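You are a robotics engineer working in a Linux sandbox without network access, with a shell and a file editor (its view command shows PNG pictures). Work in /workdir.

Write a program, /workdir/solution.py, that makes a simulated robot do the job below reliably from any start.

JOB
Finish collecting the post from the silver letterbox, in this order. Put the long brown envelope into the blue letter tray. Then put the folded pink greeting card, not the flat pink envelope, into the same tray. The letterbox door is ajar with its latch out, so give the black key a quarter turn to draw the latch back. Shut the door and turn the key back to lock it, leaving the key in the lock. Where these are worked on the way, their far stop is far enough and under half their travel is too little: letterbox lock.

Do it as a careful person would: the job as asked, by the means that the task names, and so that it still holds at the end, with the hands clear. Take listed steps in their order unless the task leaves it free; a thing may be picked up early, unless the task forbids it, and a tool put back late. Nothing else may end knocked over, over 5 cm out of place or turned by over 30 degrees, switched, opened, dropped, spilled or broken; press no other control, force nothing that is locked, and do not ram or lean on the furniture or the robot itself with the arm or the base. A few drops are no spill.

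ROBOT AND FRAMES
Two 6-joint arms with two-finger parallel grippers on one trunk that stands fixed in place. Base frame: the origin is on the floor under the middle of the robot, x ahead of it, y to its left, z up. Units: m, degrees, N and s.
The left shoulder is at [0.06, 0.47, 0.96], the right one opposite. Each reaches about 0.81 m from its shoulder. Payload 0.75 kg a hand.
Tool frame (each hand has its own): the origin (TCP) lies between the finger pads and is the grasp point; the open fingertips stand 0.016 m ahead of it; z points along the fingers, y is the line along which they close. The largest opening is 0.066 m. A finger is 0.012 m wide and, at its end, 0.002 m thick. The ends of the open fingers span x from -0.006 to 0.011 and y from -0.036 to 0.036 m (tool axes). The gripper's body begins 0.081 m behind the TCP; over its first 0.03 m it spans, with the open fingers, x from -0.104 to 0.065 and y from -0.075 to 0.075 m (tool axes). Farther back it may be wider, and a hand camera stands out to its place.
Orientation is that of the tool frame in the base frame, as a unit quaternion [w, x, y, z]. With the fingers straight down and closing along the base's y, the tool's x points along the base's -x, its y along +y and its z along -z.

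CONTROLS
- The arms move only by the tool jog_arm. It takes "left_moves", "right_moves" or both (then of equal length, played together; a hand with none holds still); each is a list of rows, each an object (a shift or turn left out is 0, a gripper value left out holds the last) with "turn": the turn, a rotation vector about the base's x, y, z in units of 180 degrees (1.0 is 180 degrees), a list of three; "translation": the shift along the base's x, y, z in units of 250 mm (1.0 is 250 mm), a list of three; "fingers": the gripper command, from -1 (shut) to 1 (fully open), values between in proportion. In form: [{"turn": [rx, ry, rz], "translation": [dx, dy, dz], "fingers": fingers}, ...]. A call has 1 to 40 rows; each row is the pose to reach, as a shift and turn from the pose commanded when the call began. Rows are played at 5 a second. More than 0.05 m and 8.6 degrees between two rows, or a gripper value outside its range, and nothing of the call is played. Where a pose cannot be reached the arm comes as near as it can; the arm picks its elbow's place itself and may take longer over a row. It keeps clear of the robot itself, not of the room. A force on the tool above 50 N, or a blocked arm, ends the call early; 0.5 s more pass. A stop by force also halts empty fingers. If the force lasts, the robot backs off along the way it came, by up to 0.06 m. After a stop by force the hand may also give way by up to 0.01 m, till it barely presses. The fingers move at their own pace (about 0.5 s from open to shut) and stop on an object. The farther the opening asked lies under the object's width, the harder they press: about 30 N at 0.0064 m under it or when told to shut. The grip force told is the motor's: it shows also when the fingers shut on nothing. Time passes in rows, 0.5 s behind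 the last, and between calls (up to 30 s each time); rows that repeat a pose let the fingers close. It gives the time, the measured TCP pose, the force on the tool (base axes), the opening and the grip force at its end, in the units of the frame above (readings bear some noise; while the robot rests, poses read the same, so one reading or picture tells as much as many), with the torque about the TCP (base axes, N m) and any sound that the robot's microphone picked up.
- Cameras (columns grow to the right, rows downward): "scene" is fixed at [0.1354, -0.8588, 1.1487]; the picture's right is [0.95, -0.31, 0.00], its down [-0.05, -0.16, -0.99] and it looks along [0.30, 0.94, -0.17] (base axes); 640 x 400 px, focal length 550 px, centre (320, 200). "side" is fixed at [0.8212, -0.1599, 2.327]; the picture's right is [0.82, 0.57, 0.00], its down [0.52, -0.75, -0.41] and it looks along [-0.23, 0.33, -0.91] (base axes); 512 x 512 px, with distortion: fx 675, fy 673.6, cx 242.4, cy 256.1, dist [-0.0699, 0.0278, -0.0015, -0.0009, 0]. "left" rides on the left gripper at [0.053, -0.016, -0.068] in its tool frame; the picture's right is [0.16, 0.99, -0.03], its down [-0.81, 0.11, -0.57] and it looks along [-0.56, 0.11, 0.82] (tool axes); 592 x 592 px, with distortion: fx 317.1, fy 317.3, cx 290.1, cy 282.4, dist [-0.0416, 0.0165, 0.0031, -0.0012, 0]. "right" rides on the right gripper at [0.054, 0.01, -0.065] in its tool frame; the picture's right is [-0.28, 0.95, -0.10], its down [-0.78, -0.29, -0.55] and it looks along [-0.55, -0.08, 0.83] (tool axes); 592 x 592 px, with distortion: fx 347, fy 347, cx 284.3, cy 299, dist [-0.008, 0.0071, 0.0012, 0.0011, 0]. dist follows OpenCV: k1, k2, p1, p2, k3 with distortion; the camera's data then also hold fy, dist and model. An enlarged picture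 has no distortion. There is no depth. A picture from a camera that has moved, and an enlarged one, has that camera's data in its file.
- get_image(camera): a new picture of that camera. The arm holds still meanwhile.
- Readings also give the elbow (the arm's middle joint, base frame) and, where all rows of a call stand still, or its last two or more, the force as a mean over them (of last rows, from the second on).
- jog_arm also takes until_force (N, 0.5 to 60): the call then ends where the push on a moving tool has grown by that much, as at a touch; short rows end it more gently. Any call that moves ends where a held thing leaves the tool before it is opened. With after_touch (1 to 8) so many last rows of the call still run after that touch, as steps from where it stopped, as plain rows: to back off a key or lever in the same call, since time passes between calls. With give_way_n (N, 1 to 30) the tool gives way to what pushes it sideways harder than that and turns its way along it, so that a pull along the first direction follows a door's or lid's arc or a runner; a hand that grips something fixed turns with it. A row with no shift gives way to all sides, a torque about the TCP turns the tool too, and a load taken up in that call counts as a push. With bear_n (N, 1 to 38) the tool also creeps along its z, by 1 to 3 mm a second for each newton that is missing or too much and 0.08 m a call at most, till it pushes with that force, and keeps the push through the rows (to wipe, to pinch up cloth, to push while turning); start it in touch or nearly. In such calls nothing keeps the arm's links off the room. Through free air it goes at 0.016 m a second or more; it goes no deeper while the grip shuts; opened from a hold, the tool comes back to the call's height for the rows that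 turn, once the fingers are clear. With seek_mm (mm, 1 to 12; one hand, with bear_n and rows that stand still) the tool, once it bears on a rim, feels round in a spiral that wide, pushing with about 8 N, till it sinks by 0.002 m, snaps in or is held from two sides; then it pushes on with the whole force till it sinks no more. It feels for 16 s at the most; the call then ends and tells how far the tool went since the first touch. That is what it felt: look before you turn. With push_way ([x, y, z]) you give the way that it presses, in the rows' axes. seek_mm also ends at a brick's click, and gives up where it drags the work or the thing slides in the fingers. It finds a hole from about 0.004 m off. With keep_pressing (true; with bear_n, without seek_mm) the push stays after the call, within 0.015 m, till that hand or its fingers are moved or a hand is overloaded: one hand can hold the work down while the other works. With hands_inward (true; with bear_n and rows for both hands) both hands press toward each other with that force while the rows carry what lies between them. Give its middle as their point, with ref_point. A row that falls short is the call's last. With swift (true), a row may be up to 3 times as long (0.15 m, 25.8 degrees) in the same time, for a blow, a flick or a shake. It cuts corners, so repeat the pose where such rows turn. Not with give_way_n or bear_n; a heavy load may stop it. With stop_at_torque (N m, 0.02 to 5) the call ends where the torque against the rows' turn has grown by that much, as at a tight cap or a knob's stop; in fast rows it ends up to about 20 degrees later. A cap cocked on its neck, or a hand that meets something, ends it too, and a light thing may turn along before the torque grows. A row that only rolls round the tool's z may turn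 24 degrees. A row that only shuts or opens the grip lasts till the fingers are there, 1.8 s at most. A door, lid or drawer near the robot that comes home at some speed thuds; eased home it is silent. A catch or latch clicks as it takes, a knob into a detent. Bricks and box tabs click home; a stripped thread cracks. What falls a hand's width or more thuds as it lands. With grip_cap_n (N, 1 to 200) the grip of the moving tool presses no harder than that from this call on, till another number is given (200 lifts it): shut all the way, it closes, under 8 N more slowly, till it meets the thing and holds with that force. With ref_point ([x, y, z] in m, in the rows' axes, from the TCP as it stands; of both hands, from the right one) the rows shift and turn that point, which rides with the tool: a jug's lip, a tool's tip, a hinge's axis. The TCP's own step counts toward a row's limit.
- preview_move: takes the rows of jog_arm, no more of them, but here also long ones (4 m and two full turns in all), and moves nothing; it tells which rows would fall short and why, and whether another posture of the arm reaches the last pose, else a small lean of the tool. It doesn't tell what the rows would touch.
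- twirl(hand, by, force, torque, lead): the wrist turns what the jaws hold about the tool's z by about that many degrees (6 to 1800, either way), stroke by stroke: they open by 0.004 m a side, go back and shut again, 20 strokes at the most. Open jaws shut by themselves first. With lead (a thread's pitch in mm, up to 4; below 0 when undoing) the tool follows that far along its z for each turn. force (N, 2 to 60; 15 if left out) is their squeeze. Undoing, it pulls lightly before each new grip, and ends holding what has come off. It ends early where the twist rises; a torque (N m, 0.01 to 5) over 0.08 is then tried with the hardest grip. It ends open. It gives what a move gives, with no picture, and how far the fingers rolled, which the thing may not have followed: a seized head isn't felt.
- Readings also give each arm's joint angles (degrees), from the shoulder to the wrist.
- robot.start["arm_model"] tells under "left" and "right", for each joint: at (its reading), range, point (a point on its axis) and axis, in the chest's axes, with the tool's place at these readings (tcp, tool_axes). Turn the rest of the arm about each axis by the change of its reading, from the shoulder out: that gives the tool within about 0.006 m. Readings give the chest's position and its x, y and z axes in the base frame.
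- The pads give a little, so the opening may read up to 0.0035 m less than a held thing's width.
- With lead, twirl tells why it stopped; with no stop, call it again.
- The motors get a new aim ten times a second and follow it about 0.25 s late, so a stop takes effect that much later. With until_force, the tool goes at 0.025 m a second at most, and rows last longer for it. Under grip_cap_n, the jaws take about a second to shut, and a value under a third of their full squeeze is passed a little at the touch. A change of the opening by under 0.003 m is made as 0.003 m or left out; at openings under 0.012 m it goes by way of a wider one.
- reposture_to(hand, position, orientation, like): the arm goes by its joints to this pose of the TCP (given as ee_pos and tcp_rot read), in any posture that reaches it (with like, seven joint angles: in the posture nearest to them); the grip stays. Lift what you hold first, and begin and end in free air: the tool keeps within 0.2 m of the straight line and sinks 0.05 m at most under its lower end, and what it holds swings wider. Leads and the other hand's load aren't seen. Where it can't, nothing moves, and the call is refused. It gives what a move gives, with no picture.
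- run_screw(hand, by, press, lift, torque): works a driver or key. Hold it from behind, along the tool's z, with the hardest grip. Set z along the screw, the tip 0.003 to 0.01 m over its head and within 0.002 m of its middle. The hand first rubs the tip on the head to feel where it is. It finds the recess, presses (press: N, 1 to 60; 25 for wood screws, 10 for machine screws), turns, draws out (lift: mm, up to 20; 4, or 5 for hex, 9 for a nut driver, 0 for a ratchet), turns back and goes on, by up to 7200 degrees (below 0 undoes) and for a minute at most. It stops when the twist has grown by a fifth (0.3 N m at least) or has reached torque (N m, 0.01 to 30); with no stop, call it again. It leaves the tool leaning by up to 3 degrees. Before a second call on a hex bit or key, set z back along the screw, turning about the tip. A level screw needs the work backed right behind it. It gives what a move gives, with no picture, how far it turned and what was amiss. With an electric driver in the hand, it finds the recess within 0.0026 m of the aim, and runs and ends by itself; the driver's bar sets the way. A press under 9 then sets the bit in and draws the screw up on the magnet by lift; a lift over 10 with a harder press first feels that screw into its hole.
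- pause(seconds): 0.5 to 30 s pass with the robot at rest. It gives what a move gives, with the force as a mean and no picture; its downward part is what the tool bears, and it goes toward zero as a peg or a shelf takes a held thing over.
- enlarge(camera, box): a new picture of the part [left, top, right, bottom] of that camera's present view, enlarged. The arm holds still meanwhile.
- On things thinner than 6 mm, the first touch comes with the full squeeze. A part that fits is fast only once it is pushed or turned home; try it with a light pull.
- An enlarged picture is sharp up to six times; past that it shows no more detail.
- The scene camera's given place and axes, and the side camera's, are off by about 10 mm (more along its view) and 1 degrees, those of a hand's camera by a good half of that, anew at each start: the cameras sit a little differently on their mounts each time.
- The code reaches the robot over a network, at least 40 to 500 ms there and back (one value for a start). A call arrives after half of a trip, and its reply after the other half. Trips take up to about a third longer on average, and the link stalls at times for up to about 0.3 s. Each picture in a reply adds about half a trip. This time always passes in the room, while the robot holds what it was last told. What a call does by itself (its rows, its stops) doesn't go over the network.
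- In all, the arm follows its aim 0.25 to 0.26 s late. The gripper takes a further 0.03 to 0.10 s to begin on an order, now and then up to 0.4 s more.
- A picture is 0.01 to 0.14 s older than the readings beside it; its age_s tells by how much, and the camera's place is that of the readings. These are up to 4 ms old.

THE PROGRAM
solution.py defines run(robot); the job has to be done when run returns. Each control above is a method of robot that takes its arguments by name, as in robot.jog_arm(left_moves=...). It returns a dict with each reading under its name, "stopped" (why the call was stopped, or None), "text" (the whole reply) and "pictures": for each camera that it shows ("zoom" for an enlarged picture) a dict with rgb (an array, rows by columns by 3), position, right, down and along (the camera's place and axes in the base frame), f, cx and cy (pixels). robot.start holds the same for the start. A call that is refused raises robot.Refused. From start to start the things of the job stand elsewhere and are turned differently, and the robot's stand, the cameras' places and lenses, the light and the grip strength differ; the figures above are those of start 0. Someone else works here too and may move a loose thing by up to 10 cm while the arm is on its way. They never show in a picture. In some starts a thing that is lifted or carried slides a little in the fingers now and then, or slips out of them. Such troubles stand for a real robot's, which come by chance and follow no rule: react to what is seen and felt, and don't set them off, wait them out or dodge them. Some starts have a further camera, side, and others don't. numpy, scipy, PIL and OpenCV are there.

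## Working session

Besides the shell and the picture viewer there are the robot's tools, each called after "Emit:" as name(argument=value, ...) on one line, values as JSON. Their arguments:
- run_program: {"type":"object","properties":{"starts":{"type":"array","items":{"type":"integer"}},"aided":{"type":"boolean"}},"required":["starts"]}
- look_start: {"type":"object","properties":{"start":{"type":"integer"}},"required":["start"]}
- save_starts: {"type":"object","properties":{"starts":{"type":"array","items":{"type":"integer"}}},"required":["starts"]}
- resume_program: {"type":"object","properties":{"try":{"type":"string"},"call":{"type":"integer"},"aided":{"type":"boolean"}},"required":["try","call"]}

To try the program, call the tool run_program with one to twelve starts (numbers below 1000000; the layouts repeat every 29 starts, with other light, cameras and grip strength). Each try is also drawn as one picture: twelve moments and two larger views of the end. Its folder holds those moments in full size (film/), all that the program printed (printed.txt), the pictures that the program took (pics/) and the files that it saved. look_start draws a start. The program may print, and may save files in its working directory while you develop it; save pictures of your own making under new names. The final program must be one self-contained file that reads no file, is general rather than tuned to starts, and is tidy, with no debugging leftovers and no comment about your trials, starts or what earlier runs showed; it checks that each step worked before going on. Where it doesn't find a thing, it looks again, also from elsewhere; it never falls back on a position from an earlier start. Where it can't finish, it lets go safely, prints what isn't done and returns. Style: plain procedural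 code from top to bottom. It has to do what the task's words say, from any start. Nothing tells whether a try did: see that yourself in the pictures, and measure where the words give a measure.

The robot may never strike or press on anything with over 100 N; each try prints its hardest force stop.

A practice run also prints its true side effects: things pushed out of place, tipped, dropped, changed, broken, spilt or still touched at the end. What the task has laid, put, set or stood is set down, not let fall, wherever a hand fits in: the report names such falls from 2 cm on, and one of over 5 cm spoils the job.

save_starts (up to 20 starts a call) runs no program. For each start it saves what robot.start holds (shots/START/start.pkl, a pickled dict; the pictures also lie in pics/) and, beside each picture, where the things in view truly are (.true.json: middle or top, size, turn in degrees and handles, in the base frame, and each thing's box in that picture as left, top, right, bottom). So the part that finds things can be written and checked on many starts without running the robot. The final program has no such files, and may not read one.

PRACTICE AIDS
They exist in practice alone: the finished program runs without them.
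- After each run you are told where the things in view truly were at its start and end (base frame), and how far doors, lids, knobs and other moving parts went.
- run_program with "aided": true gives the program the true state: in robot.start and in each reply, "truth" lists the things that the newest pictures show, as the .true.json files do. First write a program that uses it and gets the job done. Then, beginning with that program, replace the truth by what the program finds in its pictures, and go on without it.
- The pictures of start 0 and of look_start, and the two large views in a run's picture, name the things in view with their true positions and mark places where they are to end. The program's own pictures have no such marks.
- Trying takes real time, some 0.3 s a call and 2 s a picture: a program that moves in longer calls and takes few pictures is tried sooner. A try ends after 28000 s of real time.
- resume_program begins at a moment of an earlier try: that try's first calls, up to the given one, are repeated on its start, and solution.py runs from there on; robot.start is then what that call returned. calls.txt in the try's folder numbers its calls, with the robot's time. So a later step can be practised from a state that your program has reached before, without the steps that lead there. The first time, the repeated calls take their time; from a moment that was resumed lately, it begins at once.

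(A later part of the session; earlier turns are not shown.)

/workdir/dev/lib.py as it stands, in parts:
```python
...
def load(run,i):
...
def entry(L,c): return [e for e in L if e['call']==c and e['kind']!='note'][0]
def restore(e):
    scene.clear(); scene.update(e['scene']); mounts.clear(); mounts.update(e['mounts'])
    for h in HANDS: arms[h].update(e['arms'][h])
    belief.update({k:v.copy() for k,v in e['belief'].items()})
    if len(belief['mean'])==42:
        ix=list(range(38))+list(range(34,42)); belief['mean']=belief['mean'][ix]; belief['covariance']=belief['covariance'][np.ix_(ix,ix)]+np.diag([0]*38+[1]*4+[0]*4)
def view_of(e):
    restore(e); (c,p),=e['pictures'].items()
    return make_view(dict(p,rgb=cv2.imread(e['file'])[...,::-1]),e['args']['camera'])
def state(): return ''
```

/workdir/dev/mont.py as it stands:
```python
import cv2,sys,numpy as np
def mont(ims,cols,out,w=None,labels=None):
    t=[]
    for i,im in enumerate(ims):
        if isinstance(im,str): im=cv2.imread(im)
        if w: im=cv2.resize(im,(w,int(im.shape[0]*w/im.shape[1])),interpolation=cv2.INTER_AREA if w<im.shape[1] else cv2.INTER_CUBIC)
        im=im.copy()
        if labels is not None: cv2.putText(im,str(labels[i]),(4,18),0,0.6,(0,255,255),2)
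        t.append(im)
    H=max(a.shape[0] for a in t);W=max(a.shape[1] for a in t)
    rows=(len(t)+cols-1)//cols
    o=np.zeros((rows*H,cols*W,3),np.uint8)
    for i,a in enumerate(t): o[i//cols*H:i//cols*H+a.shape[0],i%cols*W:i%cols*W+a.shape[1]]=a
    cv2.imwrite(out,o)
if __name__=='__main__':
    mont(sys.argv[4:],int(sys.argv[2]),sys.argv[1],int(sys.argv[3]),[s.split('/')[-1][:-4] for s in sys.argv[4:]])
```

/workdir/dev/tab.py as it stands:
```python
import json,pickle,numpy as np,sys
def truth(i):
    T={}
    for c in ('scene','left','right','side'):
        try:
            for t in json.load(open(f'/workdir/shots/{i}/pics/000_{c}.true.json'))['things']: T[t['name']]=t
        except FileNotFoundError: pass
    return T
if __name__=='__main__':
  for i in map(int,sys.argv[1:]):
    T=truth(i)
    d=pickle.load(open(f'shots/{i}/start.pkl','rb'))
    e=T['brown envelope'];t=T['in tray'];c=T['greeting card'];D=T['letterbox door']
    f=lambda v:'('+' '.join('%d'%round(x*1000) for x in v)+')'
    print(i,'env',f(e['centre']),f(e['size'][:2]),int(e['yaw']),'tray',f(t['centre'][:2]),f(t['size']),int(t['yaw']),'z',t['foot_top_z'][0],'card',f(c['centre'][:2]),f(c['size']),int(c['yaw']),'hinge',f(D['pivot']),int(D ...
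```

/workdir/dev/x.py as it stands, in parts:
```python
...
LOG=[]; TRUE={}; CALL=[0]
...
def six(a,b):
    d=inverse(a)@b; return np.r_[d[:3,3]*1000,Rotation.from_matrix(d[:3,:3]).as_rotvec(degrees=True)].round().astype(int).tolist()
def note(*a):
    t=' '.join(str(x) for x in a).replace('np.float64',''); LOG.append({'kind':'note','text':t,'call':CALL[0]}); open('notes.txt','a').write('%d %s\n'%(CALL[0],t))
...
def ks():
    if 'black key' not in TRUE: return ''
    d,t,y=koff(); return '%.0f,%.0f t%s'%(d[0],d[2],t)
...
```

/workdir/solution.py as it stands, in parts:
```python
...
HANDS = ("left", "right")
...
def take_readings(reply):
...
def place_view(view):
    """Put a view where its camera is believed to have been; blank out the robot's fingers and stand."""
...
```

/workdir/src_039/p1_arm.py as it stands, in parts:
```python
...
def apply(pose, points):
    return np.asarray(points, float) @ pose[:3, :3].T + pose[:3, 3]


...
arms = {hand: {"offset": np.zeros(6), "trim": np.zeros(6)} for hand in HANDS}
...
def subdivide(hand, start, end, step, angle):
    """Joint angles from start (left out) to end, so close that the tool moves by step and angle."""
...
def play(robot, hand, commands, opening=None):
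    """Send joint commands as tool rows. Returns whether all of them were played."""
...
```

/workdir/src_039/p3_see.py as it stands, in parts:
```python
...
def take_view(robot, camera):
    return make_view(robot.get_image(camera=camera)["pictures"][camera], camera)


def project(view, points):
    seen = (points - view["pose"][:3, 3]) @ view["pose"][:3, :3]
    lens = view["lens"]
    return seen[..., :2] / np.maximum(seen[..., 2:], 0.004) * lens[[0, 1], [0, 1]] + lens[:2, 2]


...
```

```bash
cd /workdir && cat src/p6_post.py dev/x.py dev/b.sh dev/e19.py
```

```text
# ---------------------------------------------------------------- finding things

open_views = {}  # a view from each hand with its fingers wide open


def lookout(hand, inward=0):
    """Posture with the hand high up and looking down, turned that far towards the other arm."""
    waist = turn(Z, -inward if hand == "left" else inward)
    return joints_for(hand, shift(*SHOULDER[hand]) @ waist @ shift(0.25, 0, 0.28) @ pointing(0, 82, 0), 1)


def park(robot, hand):
    if np.abs(arms[hand]["joints"] - lookout(hand)).max() > 5:
        travel(robot, hand, lookout(hand))


def fixed_views(robot):
    return [take_view(robot, camera) for camera in robot.start["pictures"] if camera not in HANDS]


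def get_ready(robot):
    """Raise both arms and calibrate their cameras. Returns the views taken on the way."""
    take_readings(robot.start)
    believe(belief["mean"])
    views = []
    for hand in HANDS:
        views.append(make_view(robot.start["pictures"][hand], hand))
        reset_aim(robot, hand)
        for inward in (50, 0):
            raised = np.r_[arms[hand]["joints"][0], lookout(hand)[1:]]
            follow(robot, hand, [raised, lookout(hand, inward)], opening=FULL_OPENING)
            views.append(take_view(robot, hand))
        calibrate_mount(views[-3:])
        open_views[hand] = views[-1]
    views += fixed_views(robot)
    for camera in robot.start["pictures"]:
        calibrate_colours([view for view in views if view["camera"] == camera])
    return views


def view_of_place(robot, place, aside=0.0):
    """A view down on a place from the nearer hand."""
    hand = min(HANDS, key=lambda hand: np.linalg.norm(place - SHOULDER[hand]))
    facing = shift(*place) @ turn(Z, heading(place - SHOULDER[hand]))
    ring = apply(facing, 0.17 * turn(Z, range(0, 360, 30))[:, :3, 0])
    posture = np.r_[heading(facing[:, 0]), lookout(hand)[1:]]
    eye = apply(facing, [-0.1, aside, 1.27 - place[2]])
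    park(robot, OTHER[hand])
    travel(robot, hand, viewpoint(open_views[hand], ring, posture, eye=eye), opening=FULL_OPENING)
    return take_view(robot, hand)


def find(robot, names, views, place=None):
    """Find a thing that has one of several shapes: in the views, near a place, or all around.

    Returns the name of its shape, or None.
    """
    doubt = max(0.015, np.sqrt(belief["covariance"][1, 1]))
    sweep = list(itertools.product((50, 0, -45, -90, 80), HANDS))
    found, visited = [], []
    for _ in range(16):
        for view, name in itertools.product(views, names):
            place_view(view)
            found += sightings(view, name, scene["desk"] + scene["scale"] * LEVELS.get(name, 0), doubt)
        group = consensus(found)
        note("group", [(each["name"][0], each["view"]["camera"][:2], round(each["score"], 2)) for each in group])
        if len(group) > 1 and group[0]["score"] > 0.82:
            break
        place = group[0]["pose"][:3, 3] if group else place
        visits = 3 if place is None else sum(np.linalg.norm(place - each) < 0.15 for each in visited)
        if visits < (3 if group else 1):
            visited.append(place)
            views = [view_of_place(robot, place, (0, 0.2, -0.2)[visits])]
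        elif sweep:
            inward, hand = sweep.pop(0)
            travel(robot, hand, lookout(hand, inward), opening=FULL_OPENING)
            views = [take_view(robot, hand)]
        else:
            break
    for name in names:
        scene.pop(name, None)
    if not group:
        return None
    name = group[0]["name"]
    suppose(name, group[0]["pose"])
    for each in group:
        alike = track(each["view"], name, shift(*each["pose"][:3, 3]) @ turn(Z, heading(scene[name][:, 0])))
        if alike and alike["score"] > 0.85 * group[0]["score"]:
            learn(alike)
    return name


def place_letterbox():
    """Guess where the letterbox and its door are from the envelope that lies on it."""
    flipped = 180 * (scene["envelope"][0, 0] < 0)
    scene["box"] = scene["envelope"] @ turn(Z, flipped) @ shift(*scene["scale"] * BOX_UNDER_ENVELOPE)
    shut = scene["box"] @ shift(*scene["scale"] * (BOX_HINGE - DOOR_HINGE))
    suppose("door", swung(shut, -AJAR))


def blank_out(view, name):
    """The view with whatever has a thing's colour counted as hiding what is behind it."""
    hidden = grow(colour_mask(view, name, shaded=True), 5)
    return dict(view, screened=view["screened"] | hidden, blind=view["blind"] | hidden)


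def observe(view, name):
    """Learn a thing's place from a view, be it where it was expected or not. Returns if it is seen."""
    tracked = track(view, name, scene[name])
    note("track", name, tracked and (round(tracked["agreement"], 2), round(tracked["score"], 2), six(scene[name], tracked["pose"])))
    if tracked and tracked["agreement"] > 0.6 and learn(tracked):
        return True
    found = sightings(view, name, scene[name][2, 3], 0.015, shaded=True) + [tracked] * bool(tracked)
    best = max(found, key=lambda each: each["score"], default=None)
    note("look", name, best and (round(best["score"], 2), six(scene[name], best["pose"])))
    if best is None or best["score"] < 0.78:
        return False
    suppose(name, best["pose"])
    return learn(best)


def landmarks(name):
    """Points along a thing's edges."""
    edges = [np.linspace(part, np.roll(part, 1, axis=0), 3, endpoint=False) for part in parts_of(name)]
    return apply(scene[name], np.concatenate(edges, axis=1).reshape(-1, 3))


def near(pose, other, distance, degrees):
    move, spin = difference(pose, other)
    return np.linalg.norm(move) < distance and np.linalg.norm(spin) < degrees


# ---------------------------------------------------------------- the post

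def shows_at_pads(view, name, tool):
    """Whether a thing's colour shows just ahead of the fingertips of a tool pose."""
    ahead = silhouette(view, tool, [box_corners((-0.03, -0.015, 0.005), (0.02, 0.015, 0.08))])
    note("shows", int(colour_mask(view, name, shaded=True)[ahead].sum()))
    return colour_mask(view, name, shaded=True)[ahead].sum() > 200


def pick(robot, name, plan):
    """Look at a thing from ever closer, pinch it and lift it. Returns whether it is held."""
    hand, expected, poses = plan["hand"], scene[name], grips_for(name)[0][plan["grip"]]
    park(robot, OTHER[hand])
    overview = viewpoint(open_views[hand], landmarks(name), plan["joints"][0])
    if not (travel(robot, hand, overview, opening=FULL_OPENING)
            and observe(take_view(robot, hand), name) and near(scene[name], expected, 0.03, 15)
            and follow(robot, hand, straight_path(hand, plan["joints"][0], scene[name] @ poses[0])[-1:])):
        return False
    view = take_view(robot, hand)
    if not ((observe(view, name) or shows_at_pads(view, name, scene[name] @ poses[2]))
            and near(scene[name], expected, 0.04, 20)):
        return False
    look, ready, pinching, lifted = scene[name] @ poses
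    if glide(robot, hand, ready, opening=0.042) and settle(robot, hand, ready, 0.004):
        settle(robot, hand, pinching, 0.003)
        set_opening(robot, hand, 0.0)
        glide(robot, hand, lifted)
        if arms[hand]["slipped"]:
            return False
        if near(arms[hand]["pose"], lifted, 0.045, 20) and shows_at_pads(take_view(robot, hand), name, arms[hand]["pose"]):
            return True
        glide(robot, hand, shift(z=0.004) @ pinching, 0.008)
        set_opening(robot, hand, 0.03)
    glide(robot, hand, [ready, look])
    return False


def set_down(robot, hand, name, grip, place):
    """Set a held thing down as it stood before, but at that place."""
    poses, sheets, _ = grips_for(name)
    look, ready, pinching, _ = shift(z=0.005) @ place @ poses[grip]
    above = rate_grips(hand, name, place @ poses[[grip]], 0.0)[1][0, 3]
    if travel(robot, hand, above, load_balls(name, sheets[grip]), (name,)):
        settle(robot, hand, shift(z=0.025) @ pinching, 0.004)
        if not arms[hand]["slipped"]:
            glide(robot, hand, pinching, 0.006)
            set_opening(robot, hand, 0.03)
            glide(robot, hand, [ready, look])


def deliver(robot, name, hand, grip):
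    """Lay a held thing in the tray, or else set it down for the other hand. Returns whether it was laid."""
    load = load_balls(name, grips_for(name)[1][grip])
    sure = False
    for _ in range(5):
        plan, expected = plan_laying(hand, name, grip), scene["tray"]
        note("lay", round(plan["cost"], 1))
        relay = plan_relay(hand, name, grip) if plan["cost"] > RELAY_COST + 1 else plan
        if relay["cost"] < min(plan["cost"] - 1, IMPOSSIBLE):
            set_down(robot, hand, name, grip, relay["place"])
            return False
        if plan["cost"] >= IMPOSSIBLE or not travel(robot, hand, plan["joints"][0], load, (name,)):
            break
        view = blank_out(take_view(robot, hand), name)
        if observe(blank_out(view, "envelope"), "tray") or sure:
            if near(scene["tray"], expected, 0.02, 6):
                return lay(robot, hand, scene["tray"] @ inverse(expected) @ plan["poses"], plan["rest"])
        elif travel(robot, hand, viewpoint(view, landmarks("tray"), plan["joints"][0], load, (name,)), load, (name,)):
            observe(blank_out(take_view(robot, hand), name), "tray")
            sure = True
        else:
            break
    if not arms[hand]["slipped"]:
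        set_down(robot, hand, name, grip, scene[name])
    return False


def lay(robot, hand, poses, rest):
    """Lower a held thing into the tray, let go and rise again. Returns whether it was let go there."""
    hover, _, lying = poses
    for way in (poses, lying):
        if glide(robot, hand, way) or arms[hand]["slipped"]:
            break
    lower = shift(*np.outer(rest, np.linspace(0, 1, 8))) @ lying
    part = rate(hand, lower[:, None], obstacles(hand), np.linspace(4, 0, 8))[0].argmin()
    note("sink", part)
    if part and rest.any():
        glide(robot, hand, lower[part], 0.006, opening=0.007)
    set_opening(robot, hand, 0.04)
    clear = arms[hand]["pose"] @ shift(z=-0.04)
    glide(robot, hand, [clear, shift(z=0.08) @ clear, hover])
    return True


def lies_in_tray(robot, name):
    """Whether a thing's colour is seen to lie within the tray."""
    for aside in (0, 0.15):
        view = view_of_place(robot, scene["tray"][:3, 3], aside)
        observe(view, "tray")
        place_view(view)
        tray = grow(silhouette(view, scene["tray"], [np.vstack(parts_of("tray"))]), 8) & ~view["blind"]
        floor = silhouette(view, scene["tray"], parts_of("tray")[-1:])
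        labels = cv2.connectedComponents(colour_mask(view, name, shaded=True))[1]
        patch = (labels > 0) & np.isin(labels, labels[floor])
        note("in tray", round(patch[tray].mean(), 2), round((patch & tray).sum() / (patch.sum() + 1), 2))
        if (patch & tray).sum() > max(0.03 * tray.sum(), 0.7 * patch.sum()):
            return True
    return False


def put_in_tray(robot, names):
    """Bring a thing, in whichever of its shapes it is found, into the tray. Returns whether it is there."""
    name = next(name for name in names if name in scene)
    for _ in range(7):
        plan, place = plan_picking(name), scene[name][:3, 3]
        note("pick", name, plan["hand"], plan["grip"], round(plan["cost"], 1))
        if plan["cost"] < IMPOSSIBLE and pick(robot, name, plan):
            laid = deliver(robot, name, plan["hand"], plan["grip"])
            place = np.r_[arms[plan["hand"]]["pose"][:2, 3], place[2]]
            del scene[name]
            if laid and lies_in_tray(robot, name):
                return True
        name = find(robot, names, [view_of_place(robot, place, -0.1)] + fixed_views(robot), place)
        if name is None or near(shift(*scene[name][:3, 3]), shift(*scene["tray"][:3, 3]), 0.14, 1):
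            return lies_in_tray(robot, names[0])
    return False


# ---- dev wrapper
import pickle,copy,traceback
LOG=[]; TRUE={}; CALL=[0]
np.set_printoptions(precision=0,suppress=True,linewidth=200)
def six(a,b):
    d=inverse(a)@b; return np.r_[d[:3,3]*1000,Rotation.from_matrix(d[:3,:3]).as_rotvec(degrees=True)].round().astype(int).tolist()
def note(*a):
    t=' '.join(str(x) for x in a).replace('np.float64',''); LOG.append({'kind':'note','text':t,'call':CALL[0]}); open('notes.txt','a').write('%d %s\n'%(CALL[0],t))
def state():
    g=lambda n,k='now':TRUE.get(n,{}).get(k)
    return 'L%s D%s'%(g('letterbox lock'),g('letterbox door'))+(' T%s'%g('letterbox','tilt') if g('letterbox','tilt') else '')
def koff():
    K=TRUE['letterbox lock']; k=TRUE['black key']; R=turn(Z,heading(K['axis']))[:3,:3]
    d=(np.array(k['centre'])-K['pivot'])@R*1000
    return d,k['tilt'],wrap(k['yaw']-heading(K['axis']),180)
def ks():
    if 'black key' not in TRUE: return ''
    d,t,y=koff(); return '%.0f,%.0f t%s'%(d[0],d[2],t)
class Spy:
    def __init__(s,r): s.r=r; s.start=r.start; s.Refused=r.Refused; s.log('start',{},r.start)
    def log(s,n,k,r):
        T={t['name']:t for t in r.get('truth',[])}; TRUE.update(T)
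        LOG.append({'kind':n,'call':CALL[0],'args':k if n!='jog_arm' else {a:len(b) for a,b in k.items() if isinstance(b,list)},'truth':T,'scene':copy.deepcopy(scene),'mounts':dict(mounts),'casts':dict(casts),'key':dict(key),'belief':copy.deepcopy(belief),'arms':copy.deepcopy(arms),
          'reply':{a:b for a,b in r.items() if a not in('pictures','truth')},'pictures':{c:{a:b for a,b in p.items() if a!='rgb'} for c,p in r.get('pictures',{}).items()}})
        if r.get('stopped'): note('STOP',r['stopped'])
        if 'heard' in r.get('text',''): note([l for l in r['text'].split('\n') if 'heard' in l][0])
    def __getattr__(s,n):
        def f(**k):
            try: r=getattr(s.r,n)(**k)
            except s.Refused as e: note('REFUSED',n,e); raise
            CALL[0]+=1; s.log(n,k,r); return r
        return f
_run=run
def run(robot):
    try: _run(Spy(robot))
    except Exception: note(traceback.format_exc()); print(traceback.format_exc()[-600:])
    pickle.dump(LOG,open('log.pkl','wb'))
cd /workdir; cat src/p*.py "$@" dev/x.py > solution.py; python3 -c "import solution"
_kp=key_pose
def key_pose(door,twist,lean,back=0.0): return _kp(door,twist,lean,back)@shift(-P.get('x',0),0,P.get('deep',0))
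def run(robot):
    note('EXP job',do_job(robot),ks())
    rng=np.random.default_rng(int(scene['desk']*1e6))
    D=list(itertools.product((0,0.003),(0.0005,-0.003),(-0.001,0.001)))
    for n in list(rng.permutation(8))+list(rng.permutation(8))[:4]:
        P['deep'],P['dz'],P['x']=D[n]
        note('PAR',*[round(1000*v,1) for v in D[n]])
        if not turn_key(robot,0,LATCH_IN,3): break
        turn_key(robot,-1.5,LATCH_OUT,1)
```

```bash
cd /workdir && cat dev/s2.sh dev/s.py dev/a36.py dev/lib.py dev/r.py dev/ed.py && python3 dev/a36.py 042 | cut -c1-200
```

```text
python3 /workdir/dev/s.py "$@" | sed 's/key \[[^]]*\]//; s/\. / /g; s/\.\]/]/g; s/  */ /g; s/\[ /[/g; s/kyaw [-0-9]* //; s/-0\([] ]\)/0\1/g'
# stroke detail: python3 dev/s.py run start from to
from lib import *
L=load(sys.argv[1],int(sys.argv[2])); a,b=map(int,sys.argv[3:5]); p0=None
np.set_printoptions(precision=0)
for c in range(a,b+1):
    e=entry(L,c)
    if e['kind']!='jog_arm': continue
    h=list(e['args'])[0].split('_')[0]; restore(e); take_readings(e['reply']); T=e['all']; K=T['letterbox lock']; D=T['letterbox door']
    pad=apply(arms[h]['pose'],PADS); bow=np.array(D['handles'][0])
    if p0 is None: p0=pad,bow; R=turn(Z,heading(K['axis']))[:3,:3]
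    print(c,'w%.1f'%(arms[h]['opening']*1000),'L',K['now'],'D',D['now'],'pad',(pad-p0[0])@R*1000,'bow',(bow-p0[1])@R*1000,'yaw %.0f'%(heading(K['axis'])+D['now']),'up',np.degrees(-np.array(D['axis'])@R)[:2],'key',(np.array(k['centre'])-K['pivot'])@turn(Z,heading(K['axis']))[:3,:3]*1000 if (k:=e['truth'].get('black key')) else '',k and 'kyaw %.0f hyaw %.0f'%(wrap(k['yaw']-heading(K['axis']),180),heading(arms[h]['pose'][:,2])-heading(K['axis'])),k and k['tilt'])
# per stroke: lean, box yaw change, slide of bow along tool x
from lib import *
import os,re
for d in sorted(glob.glob('/workdir/runs/0*_start*')):
    run,i=re.findall(r'(\d+)_start(\d+)',d)[0]
    if not(run in sys.argv[1:] or run+':'+i in sys.argv[1:]) or not os.path.exists(d+'/log.pkl'): continue
    L=load(run,int(i)); N=[e for e in L if e['kind']=='note']; out=[]
    def st(c):
        e=entry(L,c); h=list(e['args'])[0].split('_')[0]; restore(e); take_readings(e['reply']); T=e['all']; D=T['letterbox door']; K=T['letterbox lock']
        return apply(inverse(arms[h]['pose']),D['handles'][0])*1000,heading(K['axis'])+D['now'],arms[h]['opening']*1000,K['now'],h
    S=[]
    for n in N:
        t=n['text']
        if t.startswith('stroke'): lean=re.sub(r'[(),]','',t).split()[2:6]
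        if t.startswith('held'): S.append([lean,n['call'],[st(n['call'])],''])
        if re.match(r't-?\d+ w',t) and S: S[-1][2].append(st(n['call']))
        if 'left the tool' in t and S: S[-1][3]='SLIP'
    for lean,c,R,slip in S:
        p=np.array([r[0] for r in R])
        if 's' in sys.argv and not slip and abs(R[-1][1]-R[0][1])<4: continue
        print(run,i,c,R[0][4][0],'/'.join(lean),'L%.0f>%.0f'%(R[0][3],R[-1][3]),'yaw%+.0f'%wrap(R[-1][1]-R[0][1]),'x0 %.0f'%p[0,0],' '.join('%.0f:%+.0f'%(r[2],r[0][0]-p[0,0]) for r in R[1:]),slip)
import glob,pickle,sys,time
sys.path.insert(0,'/workdir/dev')
from mont import mont
from tab import truth
for _f in sorted(glob.glob('/workdir/src/p*.py')): exec(compile(open(_f).read(),_f,'exec'))
np.set_printoptions(precision=1,suppress=True,linewidth=200)
def start(i): return pickle.load(open(f'/workdir/shots/{i}/start.pkl','rb'))
def true_door(T):
    s=T['in tray']['size'][1]/0.3305; D=T['letterbox door']
    yaw=heading(np.array(D['pivot'])-D['handles'][0])-heading(DOOR_HINGE-KEY_BOW)
    return shift(*D['handles'][0])@turn(Z,yaw)@shift(*(-KEY_BOW*s))
def six(a,b):
    d=inverse(a)@b; return np.r_[d[:3,3]*1000,Rotation.from_matrix(d[:3,:3]).as_rotvec(degrees=True)]
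def true_world(i):
    T=truth(i%29); s=T['in tray']['size'][1]/0.3305; W={}
    door=true_door(T); byaw=heading(door[:3,0])+25
    e=T['brown envelope']; W['envelope']=shift(*e['centre'])@turn(Z,byaw+wrap(e['yaw']+90-byaw,180))
    desk=T['in tray']['centre'][2]-T['in tray']['size'][2]/2
    t=T['in tray']; W['tray']=shift(*t['centre'][:2],desk)@turn(Z,t['yaw']-90)
    c=T['greeting card']; W['card']=shift(*c['centre'][:2],desk)@turn(Z,c['yaw'])@shift(-0.0036*s,-0.0139*s)@turn(Z,15.5)
    W['door']=door
    return W,s,desk
def survey_views(i,run='014'):
    S=pickle.load(open(f'/workdir/runs/{run}_start{i}/survey.pkl','rb')); V=[]
    for h in HANDS: mounts[h]=np.eye(4)
    take_readings(S['start'])
    for h in HANDS: V.append(make_view(S['start']['pictures'][h],h))
    for c,p,a in S['views']:
        for h in HANDS: arms[h].update(a[h])
        V.append(make_view(p,c))
    return V
def draw(im,v,pose,parts,col):
    for c in cv2.findContours(silhouette(v,pose,parts).astype(np.uint8),cv2.RETR_LIST,1)[0]: cv2.polylines(im,[c],True,col)
def bgr(v): return np.ascontiguousarray(v['rgb'][...,::-1])
def set_true(i):
    W,s,desk=true_world(i); scene.update(W,scale=s,desk=desk)
    scene['box']=W['door']@shift(*DOOR_HINGE*s)@turn(Z,25)@shift(*-BOX_HINGE*s); return s
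def note(*a): print(*a)
def load(run,i):
    d=f'/workdir/runs/{run}_start{i}'; L=pickle.load(open(d+'/log.pkl','rb'))
    F=[f for f in sorted(glob.glob(d+'/pics/*.png')) if '/000_' not in f]
    for e,f in zip([e for e in L if e['kind'] in('get_image','enlarge')],F): e['file']=f
    if 'casts' not in L[0]:
        for c in L[0]['pictures']:
            G=sorted(glob.glob(d+f'/pics/*_{c}.png'))[:3 if c in HANDS else 2]
            calibrate_colours([{'camera':c,'smooth':cv2.GaussianBlur(np.float32(cv2.imread(g)[...,::-1]),(0,0),0.9)} for g in G])
    else: casts.update([e for e in L if 'casts' in e][-1]['casts'])
    T={}
    for e in L:
        T=dict(T,**e.get('truth',{})); e['all']=T
    return L
def entry(L,c): return [e for e in L if e['call']==c and e['kind']!='note'][0]
def restore(e):
    scene.clear(); scene.update(e['scene']); mounts.clear(); mounts.update(e['mounts'])
    for h in HANDS: arms[h].update(e['arms'][h])
    belief.update({k:v.copy() for k,v in e['belief'].items()})
    if len(belief['mean'])==42:
        ix=list(range(38))+list(range(34,42)); belief['mean']=belief['mean'][ix]; belief['covariance']=belief['covariance'][np.ix_(ix,ix)]+np.diag([0]*38+[1]*4+[0]*4)
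def view_of(e):
    restore(e); (c,p),=e['pictures'].items()
    return make_view(dict(p,rgb=cv2.imread(e['file'])[...,::-1]),e['args']['camera'])
def state(): return ''
# summary of runs: python3 dev/r.py 016 [starts] [k = key part only | p = post part only]
import sys,glob,pickle,re,numpy as np
A=sys.argv[2:]; S=[a for a in A if a.isdigit()]
for d in sorted(glob.glob(f'/workdir/runs/{sys.argv[1]}_start*'),key=lambda d:int(d.split('start')[-1])):
    i=d.split('start')[-1]
    if S and i not in S: continue
    t=open(d+'/notes.txt').read().strip().split('\n')
    k=([n for n,l in enumerate(t) if ' stroke ' in l]+[len(t)])[0]
    t=t[k:] if 'k' in A else t[:k] if 'p' in A else t
    o='';last=None
    for l in t:
        c,_,r=l.partition(' '); r=re.sub(r'[(),\[\]]','',r).replace('envelope','env').replace('track ','').replace('np.float32','')
        if r.startswith('~') and 'v' not in A: continue
        o+=(' ' if c==last else '|%s '%c)+r; last=c
    print('#'+i,o)
def sub(p,*pairs):
    p='/workdir/src/'+p; s=open(p).read()
    for a,b in zip(pairs[::2],pairs[1::2]):
        assert s.count(a)==1,(p,a,s.count(a)); s=s.replace(a,b)
    open(p,'w').write(s)
def cut(p,a,b,new):
    p='/workdir/src/'+p; s=open(p).read(); i=s.index(a); j=s.index(b,i) if b else len(s); open(p,'w').write(s[:i]+new+s[j:])
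042 119 73 l 0/0/0/0 L0>32 yaw-1 x0 -0 5:-0 8:+1 8:+1 9:-4 SLIP
042 17 55 l 0/0/0/0 L-0>32 yaw+0 x0 -8 5:-1 10:+3 10:+4 10:+3 10:+3 0:-6 SLIP
042 17 75 l 0/0/0/0 L32>90 yaw-9 x0 -8 6:+3 10:+7 10:+9 10:+11 10:+13 11:+16 11:+17 11:+18 12:+18 13:+18 
042 17 100 l 0/0/0/0 L90>58 yaw+6 x0 -1 6:-4 10:-5 10:-3 10:-2 10:+2 SLIP
042 17 121 l 0/0/0/0 L58>47 yaw-1 x0 -7 6:-1 10:+2 13:+1 SLIP
042 17 146 l 0/0/0/0 L47>47 yaw+1 x0 -9 7:-0 SLIP
042 17 161 l 0/0/0/0 L47>2 yaw-3 x0 -9 6:-1 11:-0 10:+1 10:+2 10:+5 10:+8 11:+11 10:+15 SLIP
042 17 203 l 0/0/0/0 L2>2 yaw+0 x0 -6  
042 17 229 l 0/0/0/0 L2>2 yaw+1 x0 -8 3:-1 3:-1 8:+1 14:+7 14:+7 14:+8 
042 294 81 l 0/0/0/0 L0>10 yaw+5 x0 0 5:+0 10:+5 10:+7 11:+10 11:+11 12:+11 12:+11 13:+12 12:+12 11:+14 8:+13 SLIP
042 294 107 l 0/0/0/0 L10>90 yaw-2 x0 -0 6:+1 10:+6 10:+7 10:+8 10:+7 10:+7 10:+7 10:+8 10:+8 10:+8 10:+8 11:+8 
042 294 139 r 0/0/0/0 L90>46 yaw-1 x0 1 5:+0 9:+2 10:+3 10:+3 10:+2 10:+2 12:+6 13:+10 
042 294 165 r 0/0/0/0 L46>36 yaw+3 x0 2 5:+1 10:+3 10:+7 10:+11 9:+13 SLIP
042 294 187 r 6/6/0/0 L36>-0 yaw+2 x0 2 5:-1 9:-0 9:-0 10:+1 10:+2 10:+2 11:+1 
042 294 216 r 0/0/0/0 L1>11 yaw+2 x0 2 6:+1 10:+5 11:+6 11:+8 12:+8 13:+9 
042 294 241 r 0/0/0/0 L12>25 yaw+1 x0 2 6:+2 10:+4 11:+7 12:+8 12:+8 13:+9 
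042 294 261 r 0/0/0/0 L25>90 yaw+2 x0 1 6:+2 9:+4 9:+4 10:+4 10:+3 10:+3 10:+3 10:+2 12:+1 
042 294 285 r 0/0/0/0 L90>85 yaw-5 x0 2 5:+0 10:-0 11:-3 12:-4 11:-6 10:-9 SLIP
042 294 306 r -6/-6/0/0 L86>88 yaw+3 x0 2 5:+0 6:+1 6:+1 7:+1 8:+1 9:+1 
042 294 326 r 0/0/0/0 L88>-0 yaw+2 x0 1 5:-0 9:+0 10:+1 10:+1 10:-1 10:-0 10:+1 10:-0 10:+0 9:-0 10:+2 10:+3 11:+4 12:+7 
042 294 360 r 0/0/0/0 L0>10 yaw+2 x0 2 6:+1 10:+4 11:+7 11:+8 12:+9 12:+10 13:+10 13:+11 
042 294 383 r 0/0/0/0 L11>16 yaw+2 x0 2 6:+1 10:+5 11:+8 12:+8 13:+9 13:+10 
042 294 403 r 0/0/0/0 L16>54 yaw-1 x0 2 6:+1 10:+3 10:+5 10:+5 10:+5 11:+8 12:+8 12:+9 13:+10 13:+10 
042 295 82 l -12/-12/0/0 L-0>59 yaw-2 x0 2 5:+3 7:+3 7:+1 6:-2 8:-6 
042 295 103 l -12/-12/0/0 L59>66 yaw-0 x0 4 5:-2 7:-3 
042 295 123 r -6/-6/3/3 L68>84 yaw+7 x0 4 5:-2 7:-4 7:-5 7:-8 7:-12 6:-15 SLIP
042 295 144 r 0/0/0/0 L84>31 yaw+3 x0 2 5:+4 7:+8 7:+10 8:+12 SLIP
042 295 164 r 6/6/0/0 L29>-0 yaw-1 x0 12 5:-1 7:-2 7:-4 7:-5 7:-5 8:-6 
042 295 192 r 0/0/0/0 L0>39 yaw-0 x0 11 5:+1 7:-0 7:-6 SLIP
042 295 217 r 0/0/0/0 L40>56 yaw-2 x0 11 5:-4 7:-10 SLIP
042 295 237 r 0/0/0/0 L56>84 yaw+9 x0 11 6:-4 7:-11 7:-14 7:-17 7:-21 6:-25 SLIP
042 295 259 r -12/-12/0/0 L84>46 yaw-2 x0 5 5:+4 7:+7 8:+10 11:+11 12:+11 
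042 295 278 r -12/-12/0/0 L46>60 yaw+3 x0 8 5:-3 7:-7 8:-12 
042 295 295 r -12/-12/0/0 L61>66 yaw+1 x0 6 6:-3 7:-6 
042 295 312 r -20/-20/0/0 L68>70 yaw+2 x0 7 6:-4 6:-5 
```

```bash
cd /workdir && cat dev/q.py dev/e17b.py; sh dev/s2.sh 042 295 237 246; sed -n 236,248p runs/042_start295/calls.txt | cut -c1-80; sh dev/s2.sh 042 294 81 94;  sed -n 81,95p runs/042_start294/calls.txt | cut -c1-60
```

```text
import numpy as np
P=[]; H='left'
def show(r,t):
    T={x['name']:x for x in r['truth']}; K=T['letterbox lock']; k=T['black key']; a=np.array(K['axis']); d=np.array(k['centre'])-K['pivot']; y=np.cross([0,0,1],a)
    p=np.array(r[H+'_ee_pos']); P.append(p)
    print(t,'w%.1f'%(r[H+'_grip_width']*1000),'g%.0f'%r[H+'_grip_force'],'k %.0f %.0f %.0f'%(d@a*1000,d@y*1000,d[2]*1000),'t%s y%.0f'%(k['tilt'],(k['yaw']-np.degrees(np.arctan2(a[1],a[0]))+90)%180-90),'L%s'%K['now'],'h %.1f %.1f %.1f'%((p-P[0])@a*1000,(p-P[0])@y*1000,(p-P[0])[2]*1000),end=' | '); return a
def jog(robot,t,rows,**k): return show(robot.jog_arm(**{H+'_moves':rows},**k),t)
def f(w): return {'fingers':2*w/0.066-1}
def run(robot):
    note('EXP job',do_job(robot),ks())
    rng=np.random.default_rng(int(scene['desk']*1e6))
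    plan=plan_turning(0,LATCH_OUT); hand=plan['hand']; al=plan['lean'][0][0]
    travel(robot,hand,plan['joints'][0])
    for n in range(12):
        if koff()[0][0]<-5: break
        across,dz,dx,yaw=[int(rng.choice(o)) for o in ((0,6),(-1,0,1),(0,2),(-6,0,6))]
        lean=((al+yaw,al+yaw),(across,0)); plan['lean']=lean
        settle(robot,hand,key_pose(scene['door'],0,lean,KEY_READY),0.003); door=observe_door(take_view(robot,hand))
        if door is None: break
        set_opening(robot,hand,0.035)
        settle(robot,hand,key_pose(door,0,lean),0.001); set_opening(robot,hand,0.0)
        door=door@shift(dx/1000,0,dz/1000); key['twist']=-25
        glide(robot,hand,key_pose(door,-25,lean),0.004); a=ks()
        let_go(robot,plan,door,0); b=ks(); set_opening(robot,hand,0.025)
        glide(robot,hand,arms[hand]['pose']@shift(z=-KEY_READY),0.008); set_opening(robot,hand,FULL_OPENING)
        note('EXP',across,dz,dx,yaw,'|',a,'|',b,'|',ks(),'KICK'*int(koff()[0][0]<-5))
237 w4.3 L 56.2 D 0.1 pad [0 0 0] bow [0 0 0] yaw 51 up [0 0] hyaw 2 60
238 w4.3 L 56.2 D -0.0 pad [2 -1 0] bow [1 0 0] yaw 52 up [0 0] hyaw 1 59
239 w5.5 L 56.3 D 0.3 pad [3 0 -1] bow [2 0 0] yaw 53 up [0 0] hyaw 1 77
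240 w6.9 L 73.2 D 0.4 pad [2 0 -4] bow [2 0 0] yaw 52 up [0 0] hyaw 2 94
241 w6.9 L 83.1 D 0.6 pad [2 2 -5] bow [2 1 0] yaw 51 up [0 0] hyaw 3 104
242 w7.3 L 83.5 D 0.0 pad [2 2 -5] bow [3 0 1] yaw 53 up [1 0] hyaw 0 103
243 w7.3 L 83.5 D 0.0 pad [2 1 -5] bow [4 -2 4] yaw 56 up [2 0] hyaw -3 101
244 w6.2 L 83.6 D 0.2 pad [2 1 -4] bow [5 -3 8] yaw 60 up [5 1] hyaw -6 98
245 w0.0 L 83.6 D 0.7 pad [2 1 -4] bow [9 -12 0] yaw 67 up [0 0] hyaw -13 84
236 480.2 s jog_arm
237 481.4 s jog_arm
238 482.5 s jog_arm
239 485.1 s jog_arm
240 487.8 s jog_arm
241 489.2 s jog_arm
242 490.4 s jog_arm
243 491.4 s jog_arm
244 492.5 s jog_arm
245 493.3 s jog_arm
246 494.2 s reposture_to
247 496.2 s jog_arm
248 497.5 s jog_arm
81 w4.4 L 0.0 D 24.9 pad [0 0 0] bow [0 0 0] yaw 1 up [0 0] hyaw 0 3
82 w4.4 L 0.0 D 12.2 pad [32 1 0] bow [31 -1 0] yaw 1 up [0 0] hyaw 0 3
83 w4.9 L 0.0 D 11.3 pad [32 0 0] bow [32 0 0] yaw 2 up [-1 0] hyaw -1 18
84 w9.9 L 1.2 D 11.6 pad [32 2 1] bow [32 -3 0] yaw 3 up [0 0] hyaw -2 22
85 w10.1 L 9.0 D 9.6 pad [32 0 2] bow [33 -5 0] yaw 5 up [-1 0] hyaw -6 30
86 w10.9 L 9.5 D 6.2 pad [32 -1 2] bow [32 -9 -3] yaw 6 up [-4 -2] hyaw -10 28
87 w11.2 L 9.5 D 6.2 pad [31 -2 3] bow [32 -9 -3] yaw 6 up [-5 -3] hyaw -11 28
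88 w12.0 L 9.6 D 6.2 pad [31 -2 4] bow [31 -9 -3] yaw 6 up [-5 -3] hyaw -11 27
89 w12.2 L 9.6 D 6.2 pad [30 -3 4] bow [30 -10 -3] yaw 6 up [-5 -3] hyaw -11 28
90 w12.7 L 9.6 D 6.2 pad [31 -3 5] bow [31 -9 -3] yaw 6 up [-5 -3] hyaw -11 27
91 w11.7 L 9.7 D 6.2 pad [31 -3 5] bow [32 -10 -3] yaw 6 up [-5 -3] hyaw -11 17
92 w11.4 L 9.7 D 6.2 pad [31 -3 6] bow [32 -10 -4] yaw 6 up [-5 -3] hyaw -11 17
93 w7.5 L 9.7 D 6.2 pad [31 -3 7] bow [32 -10 -3] yaw 6 up [-5 -3] hyaw -11 16
94 w0.0 L 9.7 D 8.5 pad [30 -5 9] bow [30 -6 -2] yaw 6 up [-3 -1] hyaw -9 13
81 199.2 s jog_arm
82 201.4 s jog_arm
83 204.0 s jog_arm
84 206.7 s jog_arm
85 208.5 s jog_arm
86 209.9 s jog_arm
87 211.3 s jog_arm
88 212.3 s jog_arm
89 213.3 s jog_arm
90 214.3 s jog_arm
91 215.6 s jog_arm
92 216.9 s jog_arm
93 218.1 s jog_arm
94 219.6 s jog_arm
95 220.4 s reposture_to
```

```bash
cd /workdir && cat > dev/res.py <<'E'
# build solution.py that resumes with the program's state: python3 dev/res.py run start call extra.py
from lib import *
import base64,zlib,subprocess
run,i,c,extra=sys.argv[1],int(sys.argv[2]),int(sys.argv[3]),sys.argv[4]
L=load(run,i); e=entry(L,c+1); ov={}
for h in HANDS:
    v=view_of([x for x in L if x['kind']=='get_image' and x['args']['camera']==h][2 if len([x for x in L if x['kind']=='get_image' and x['args']['camera']==h])>2 else 1])
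    restore(e); v['opening']=0.066; place_view(v); ov[h]={k:v[k] for k in('camera','screened','tool','pose','lens')}
S={k:e[k] for k in('scene','mounts','casts','key','belief','arms')}; S['open_views']=ov
open('/workdir/tmp/state.py','w').write('''
import pickle,zlib,base64
def resume(robot):
    S=pickle.loads(zlib.decompress(base64.b64decode(%r)))
    for k,v in S.items(): globals()[k].update(v)
    take_readings(robot.start)
'''%base64.b64encode(zlib.compress(pickle.dumps(S))))
subprocess.run(['sh','/workdir/dev/b.sh','tmp/state.py',extra])
E
python3 dev/r.py 042 294 k v | cut -c1-900
```

```text
#294 |73 stroke left 0 0 0 0 145 0.5 ajar 25.0|75 door 0.93 -2 0 -2 0 0 0 chi0 BOX 25.0 6.9 L0.0 D25.0 stroke left 0 0 0 0 145 0.4 ajar 25.0|76 ~51/1|77 ~1/0|78 door 0.95 0 -1 -1 0 0 0 chi0 KEY -3 17 L0.0 D25.0|79 ~1/40|80 ~0/1|81 held 0.0044|83 t21 w4.9 L0.0 D11.3 T1|84 t45 w9.9 L1.2 D11.6|85 t55 w10.1 L9.0 D9.6 T1|86 t64 w10.9 L9.5 D6.2 T5|87 t71 w11.2 L9.5 D6.2 T5|88 t76 w12.0 L9.6 D6.2 T5|89 t81 w12.2 L9.6 D6.2 T6|90 t86 w12.7 L9.6 D6.2 T5|91 t91 w11.7 L9.7 D6.2 T6|92 t96 w11.4 L9.7 D6.2 T6|93 t101 w7.5 L9.7 D6.2 T6|94 STOP stopped in row 3 left hand: the held thing left the tool; the commanded pose is now the measured one ASTRAY -57.  65.  65. -57. -59.  56. -56.  65.  65. -60. -57.  69. |98 door 0.8 -34 -1 1 0 2 -7 chi1 KEY 21 20 L9.7 D24.3 stroke left 0 0 0 0 145 0.0 ajar 12.1|100 door 0.94 -2 3 -3 0 0 -1 chi0 BOX 24.5 7.9 L9.7 D24.3 stroke left 0 0 0 0 145 0.7 ajar 24.5|101 ~49/0
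```

```bash
cd /workdir && cat > dev/e20.py <<'E'
def run(robot):
    resume(robot); hand='left'; q=arms[hand]['aim'].copy(); p0=arms[hand]['pose']
    for n,t in enumerate((0,20,28,36,44,52)):
        play(robot,hand,subdivide(hand,arms[hand]['aim'],q+[0,0,0,0,0,t],0.01,4))
        note('EXP',t,'w%.1f'%(arms[hand]['opening']*1000),LOG[-1]['reply'][hand+'_grip_force'],LOG[-1]['reply'][hand+'_wrist_torque'],state(),six(p0,arms[hand]['pose']),ks())
        v=take_view(robot,hand); c=project(v,apply(v['tool'],[0,0,0.008]))
        robot.enlarge(camera=hand,box=[int(c[0]-90),int(c[1]-90),int(c[0]+90),int(c[1]+90)])
E
python3 dev/res.py 042 294 82 dev/e20.py
```

```text
(no output)
```

Emit:
resume_program(try="042_start294", call=82, aided=true)

```text
start 294: the program ran to its end; ended at 211 s after 18 calls; force stops 0; side effects: key is still touched; picture: runs/043_start294/film.png
truly, at the start (base frame, m): brown envelope middle [0.651, 0.073, 0.984], turned -88.0 degrees; in tray middle [0.555, 0.415, 0.731], turned 137.0 degrees; greeting card middle [0.47, -0.213, 0.772], turned 74.0 degrees; letterbox lock middle [0.544, -0.013, 0.838], turned to 0.0 degrees (shut 0.0, open 90.0); letterbox door middle [0.563, 0.05, 0.833], turned to 25.0 degrees (shut 0.0, open 112.0); black key middle [0.533, 0.001, 0.838], turned -23.0 degrees
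truly, at the end (base frame, m): brown envelope middle [0.574, 0.431, 0.704], turned 46.0 degrees; in tray middle [0.555, 0.415, 0.731], turned 137.0 degrees; greeting card middle [0.603, 0.461, 0.732], turned -84.0 degrees; letterbox lock middle [0.576, -0.024, 0.837], turned to 2.1 degrees (shut 0.0, open 90.0); letterbox door middle [0.572, 0.041, 0.833], turned to 8.8 degrees (shut 0.0, open 112.0); black key middle [0.561, -0.016, 0.837], turned -3.0 degrees; letterbox middle [0.628, 0.046, 0.843], turned -84.0 degrees; kitchen roll middle [0.777, 0.062, 0.804], turned 159.0 degrees; pen pot middle [0.694, 0.234, 0.745], turned -59.0 degrees; rubber stamp middle [0.827, -0.113, 0.737], turned -132.0 degrees; ink pad middle [0.647, -0.314, 0.707], turned -71.0 degrees
truly, parts that move: letterbox lock turns from 0 (shut) to 90 (open) degrees: 0 at the start, 0 to 2.1 on the way, 2.1 at the end; letterbox door turns from 0 (shut) to 112 (open) degrees: 25 at the start, 8.8 to 25 on the way, 8.8 at the end
```

```bash
cd /workdir && cat runs/043_start294/notes.txt; ls runs/043_start294/pics; python3 dev/mont.py tmp/m.png 3 420 runs/043_start294/pics/*zoom*.png
```

```text
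1 EXP 0 w4.4 19.6 [0.07, 0.26, -0.39] L0.0 D12.2 [0, 0, 0, 0, 0, 0] -2,0 t3
4 EXP 20 w4.7 19.9 [-0.19, 0.05, -0.1] L0.0 D12.0 [0, -1, 0, 0, 0, 19] -2,0 t15
7 EXP 28 w5.7 19.3 [-0.34, 0.2, -0.24] L0.0 D11.6 [1, -1, 0, 0, 0, 27] -3,0 t19
10 EXP 36 w7.3 20.4 [-0.39, 0.4, -0.34] L0.1 D11.3 T1 [1, -1, 0, 0, 0, 34] -2,0 t20
13 EXP 44 w9.1 19.3 [-0.5, 0.28, -0.21] L0.2 D9.9 T2 [1, -1, 0, 0, 0, 42] -2,0 t21
16 EXP 52 w10.1 20.0 [-0.54, 0.11, -0.04] L2.1 D9.7 T1 [2, -3, 1, 0, -1, 50] -2,0 t23
108_left.json
108_left.png
109_zoom.json
109_zoom.png
112_left.json
112_left.png
113_zoom.json
113_zoom.png
115_left.json
115_left.png
116_zoom.json
116_zoom.png
118_left.json
118_left.png
119_zoom.json
119_zoom.png
121_left.json
121_left.png
122_zoom.json
122_zoom.png
124_left.json
124_left.png
125_zoom.json
125_zoom.png
```

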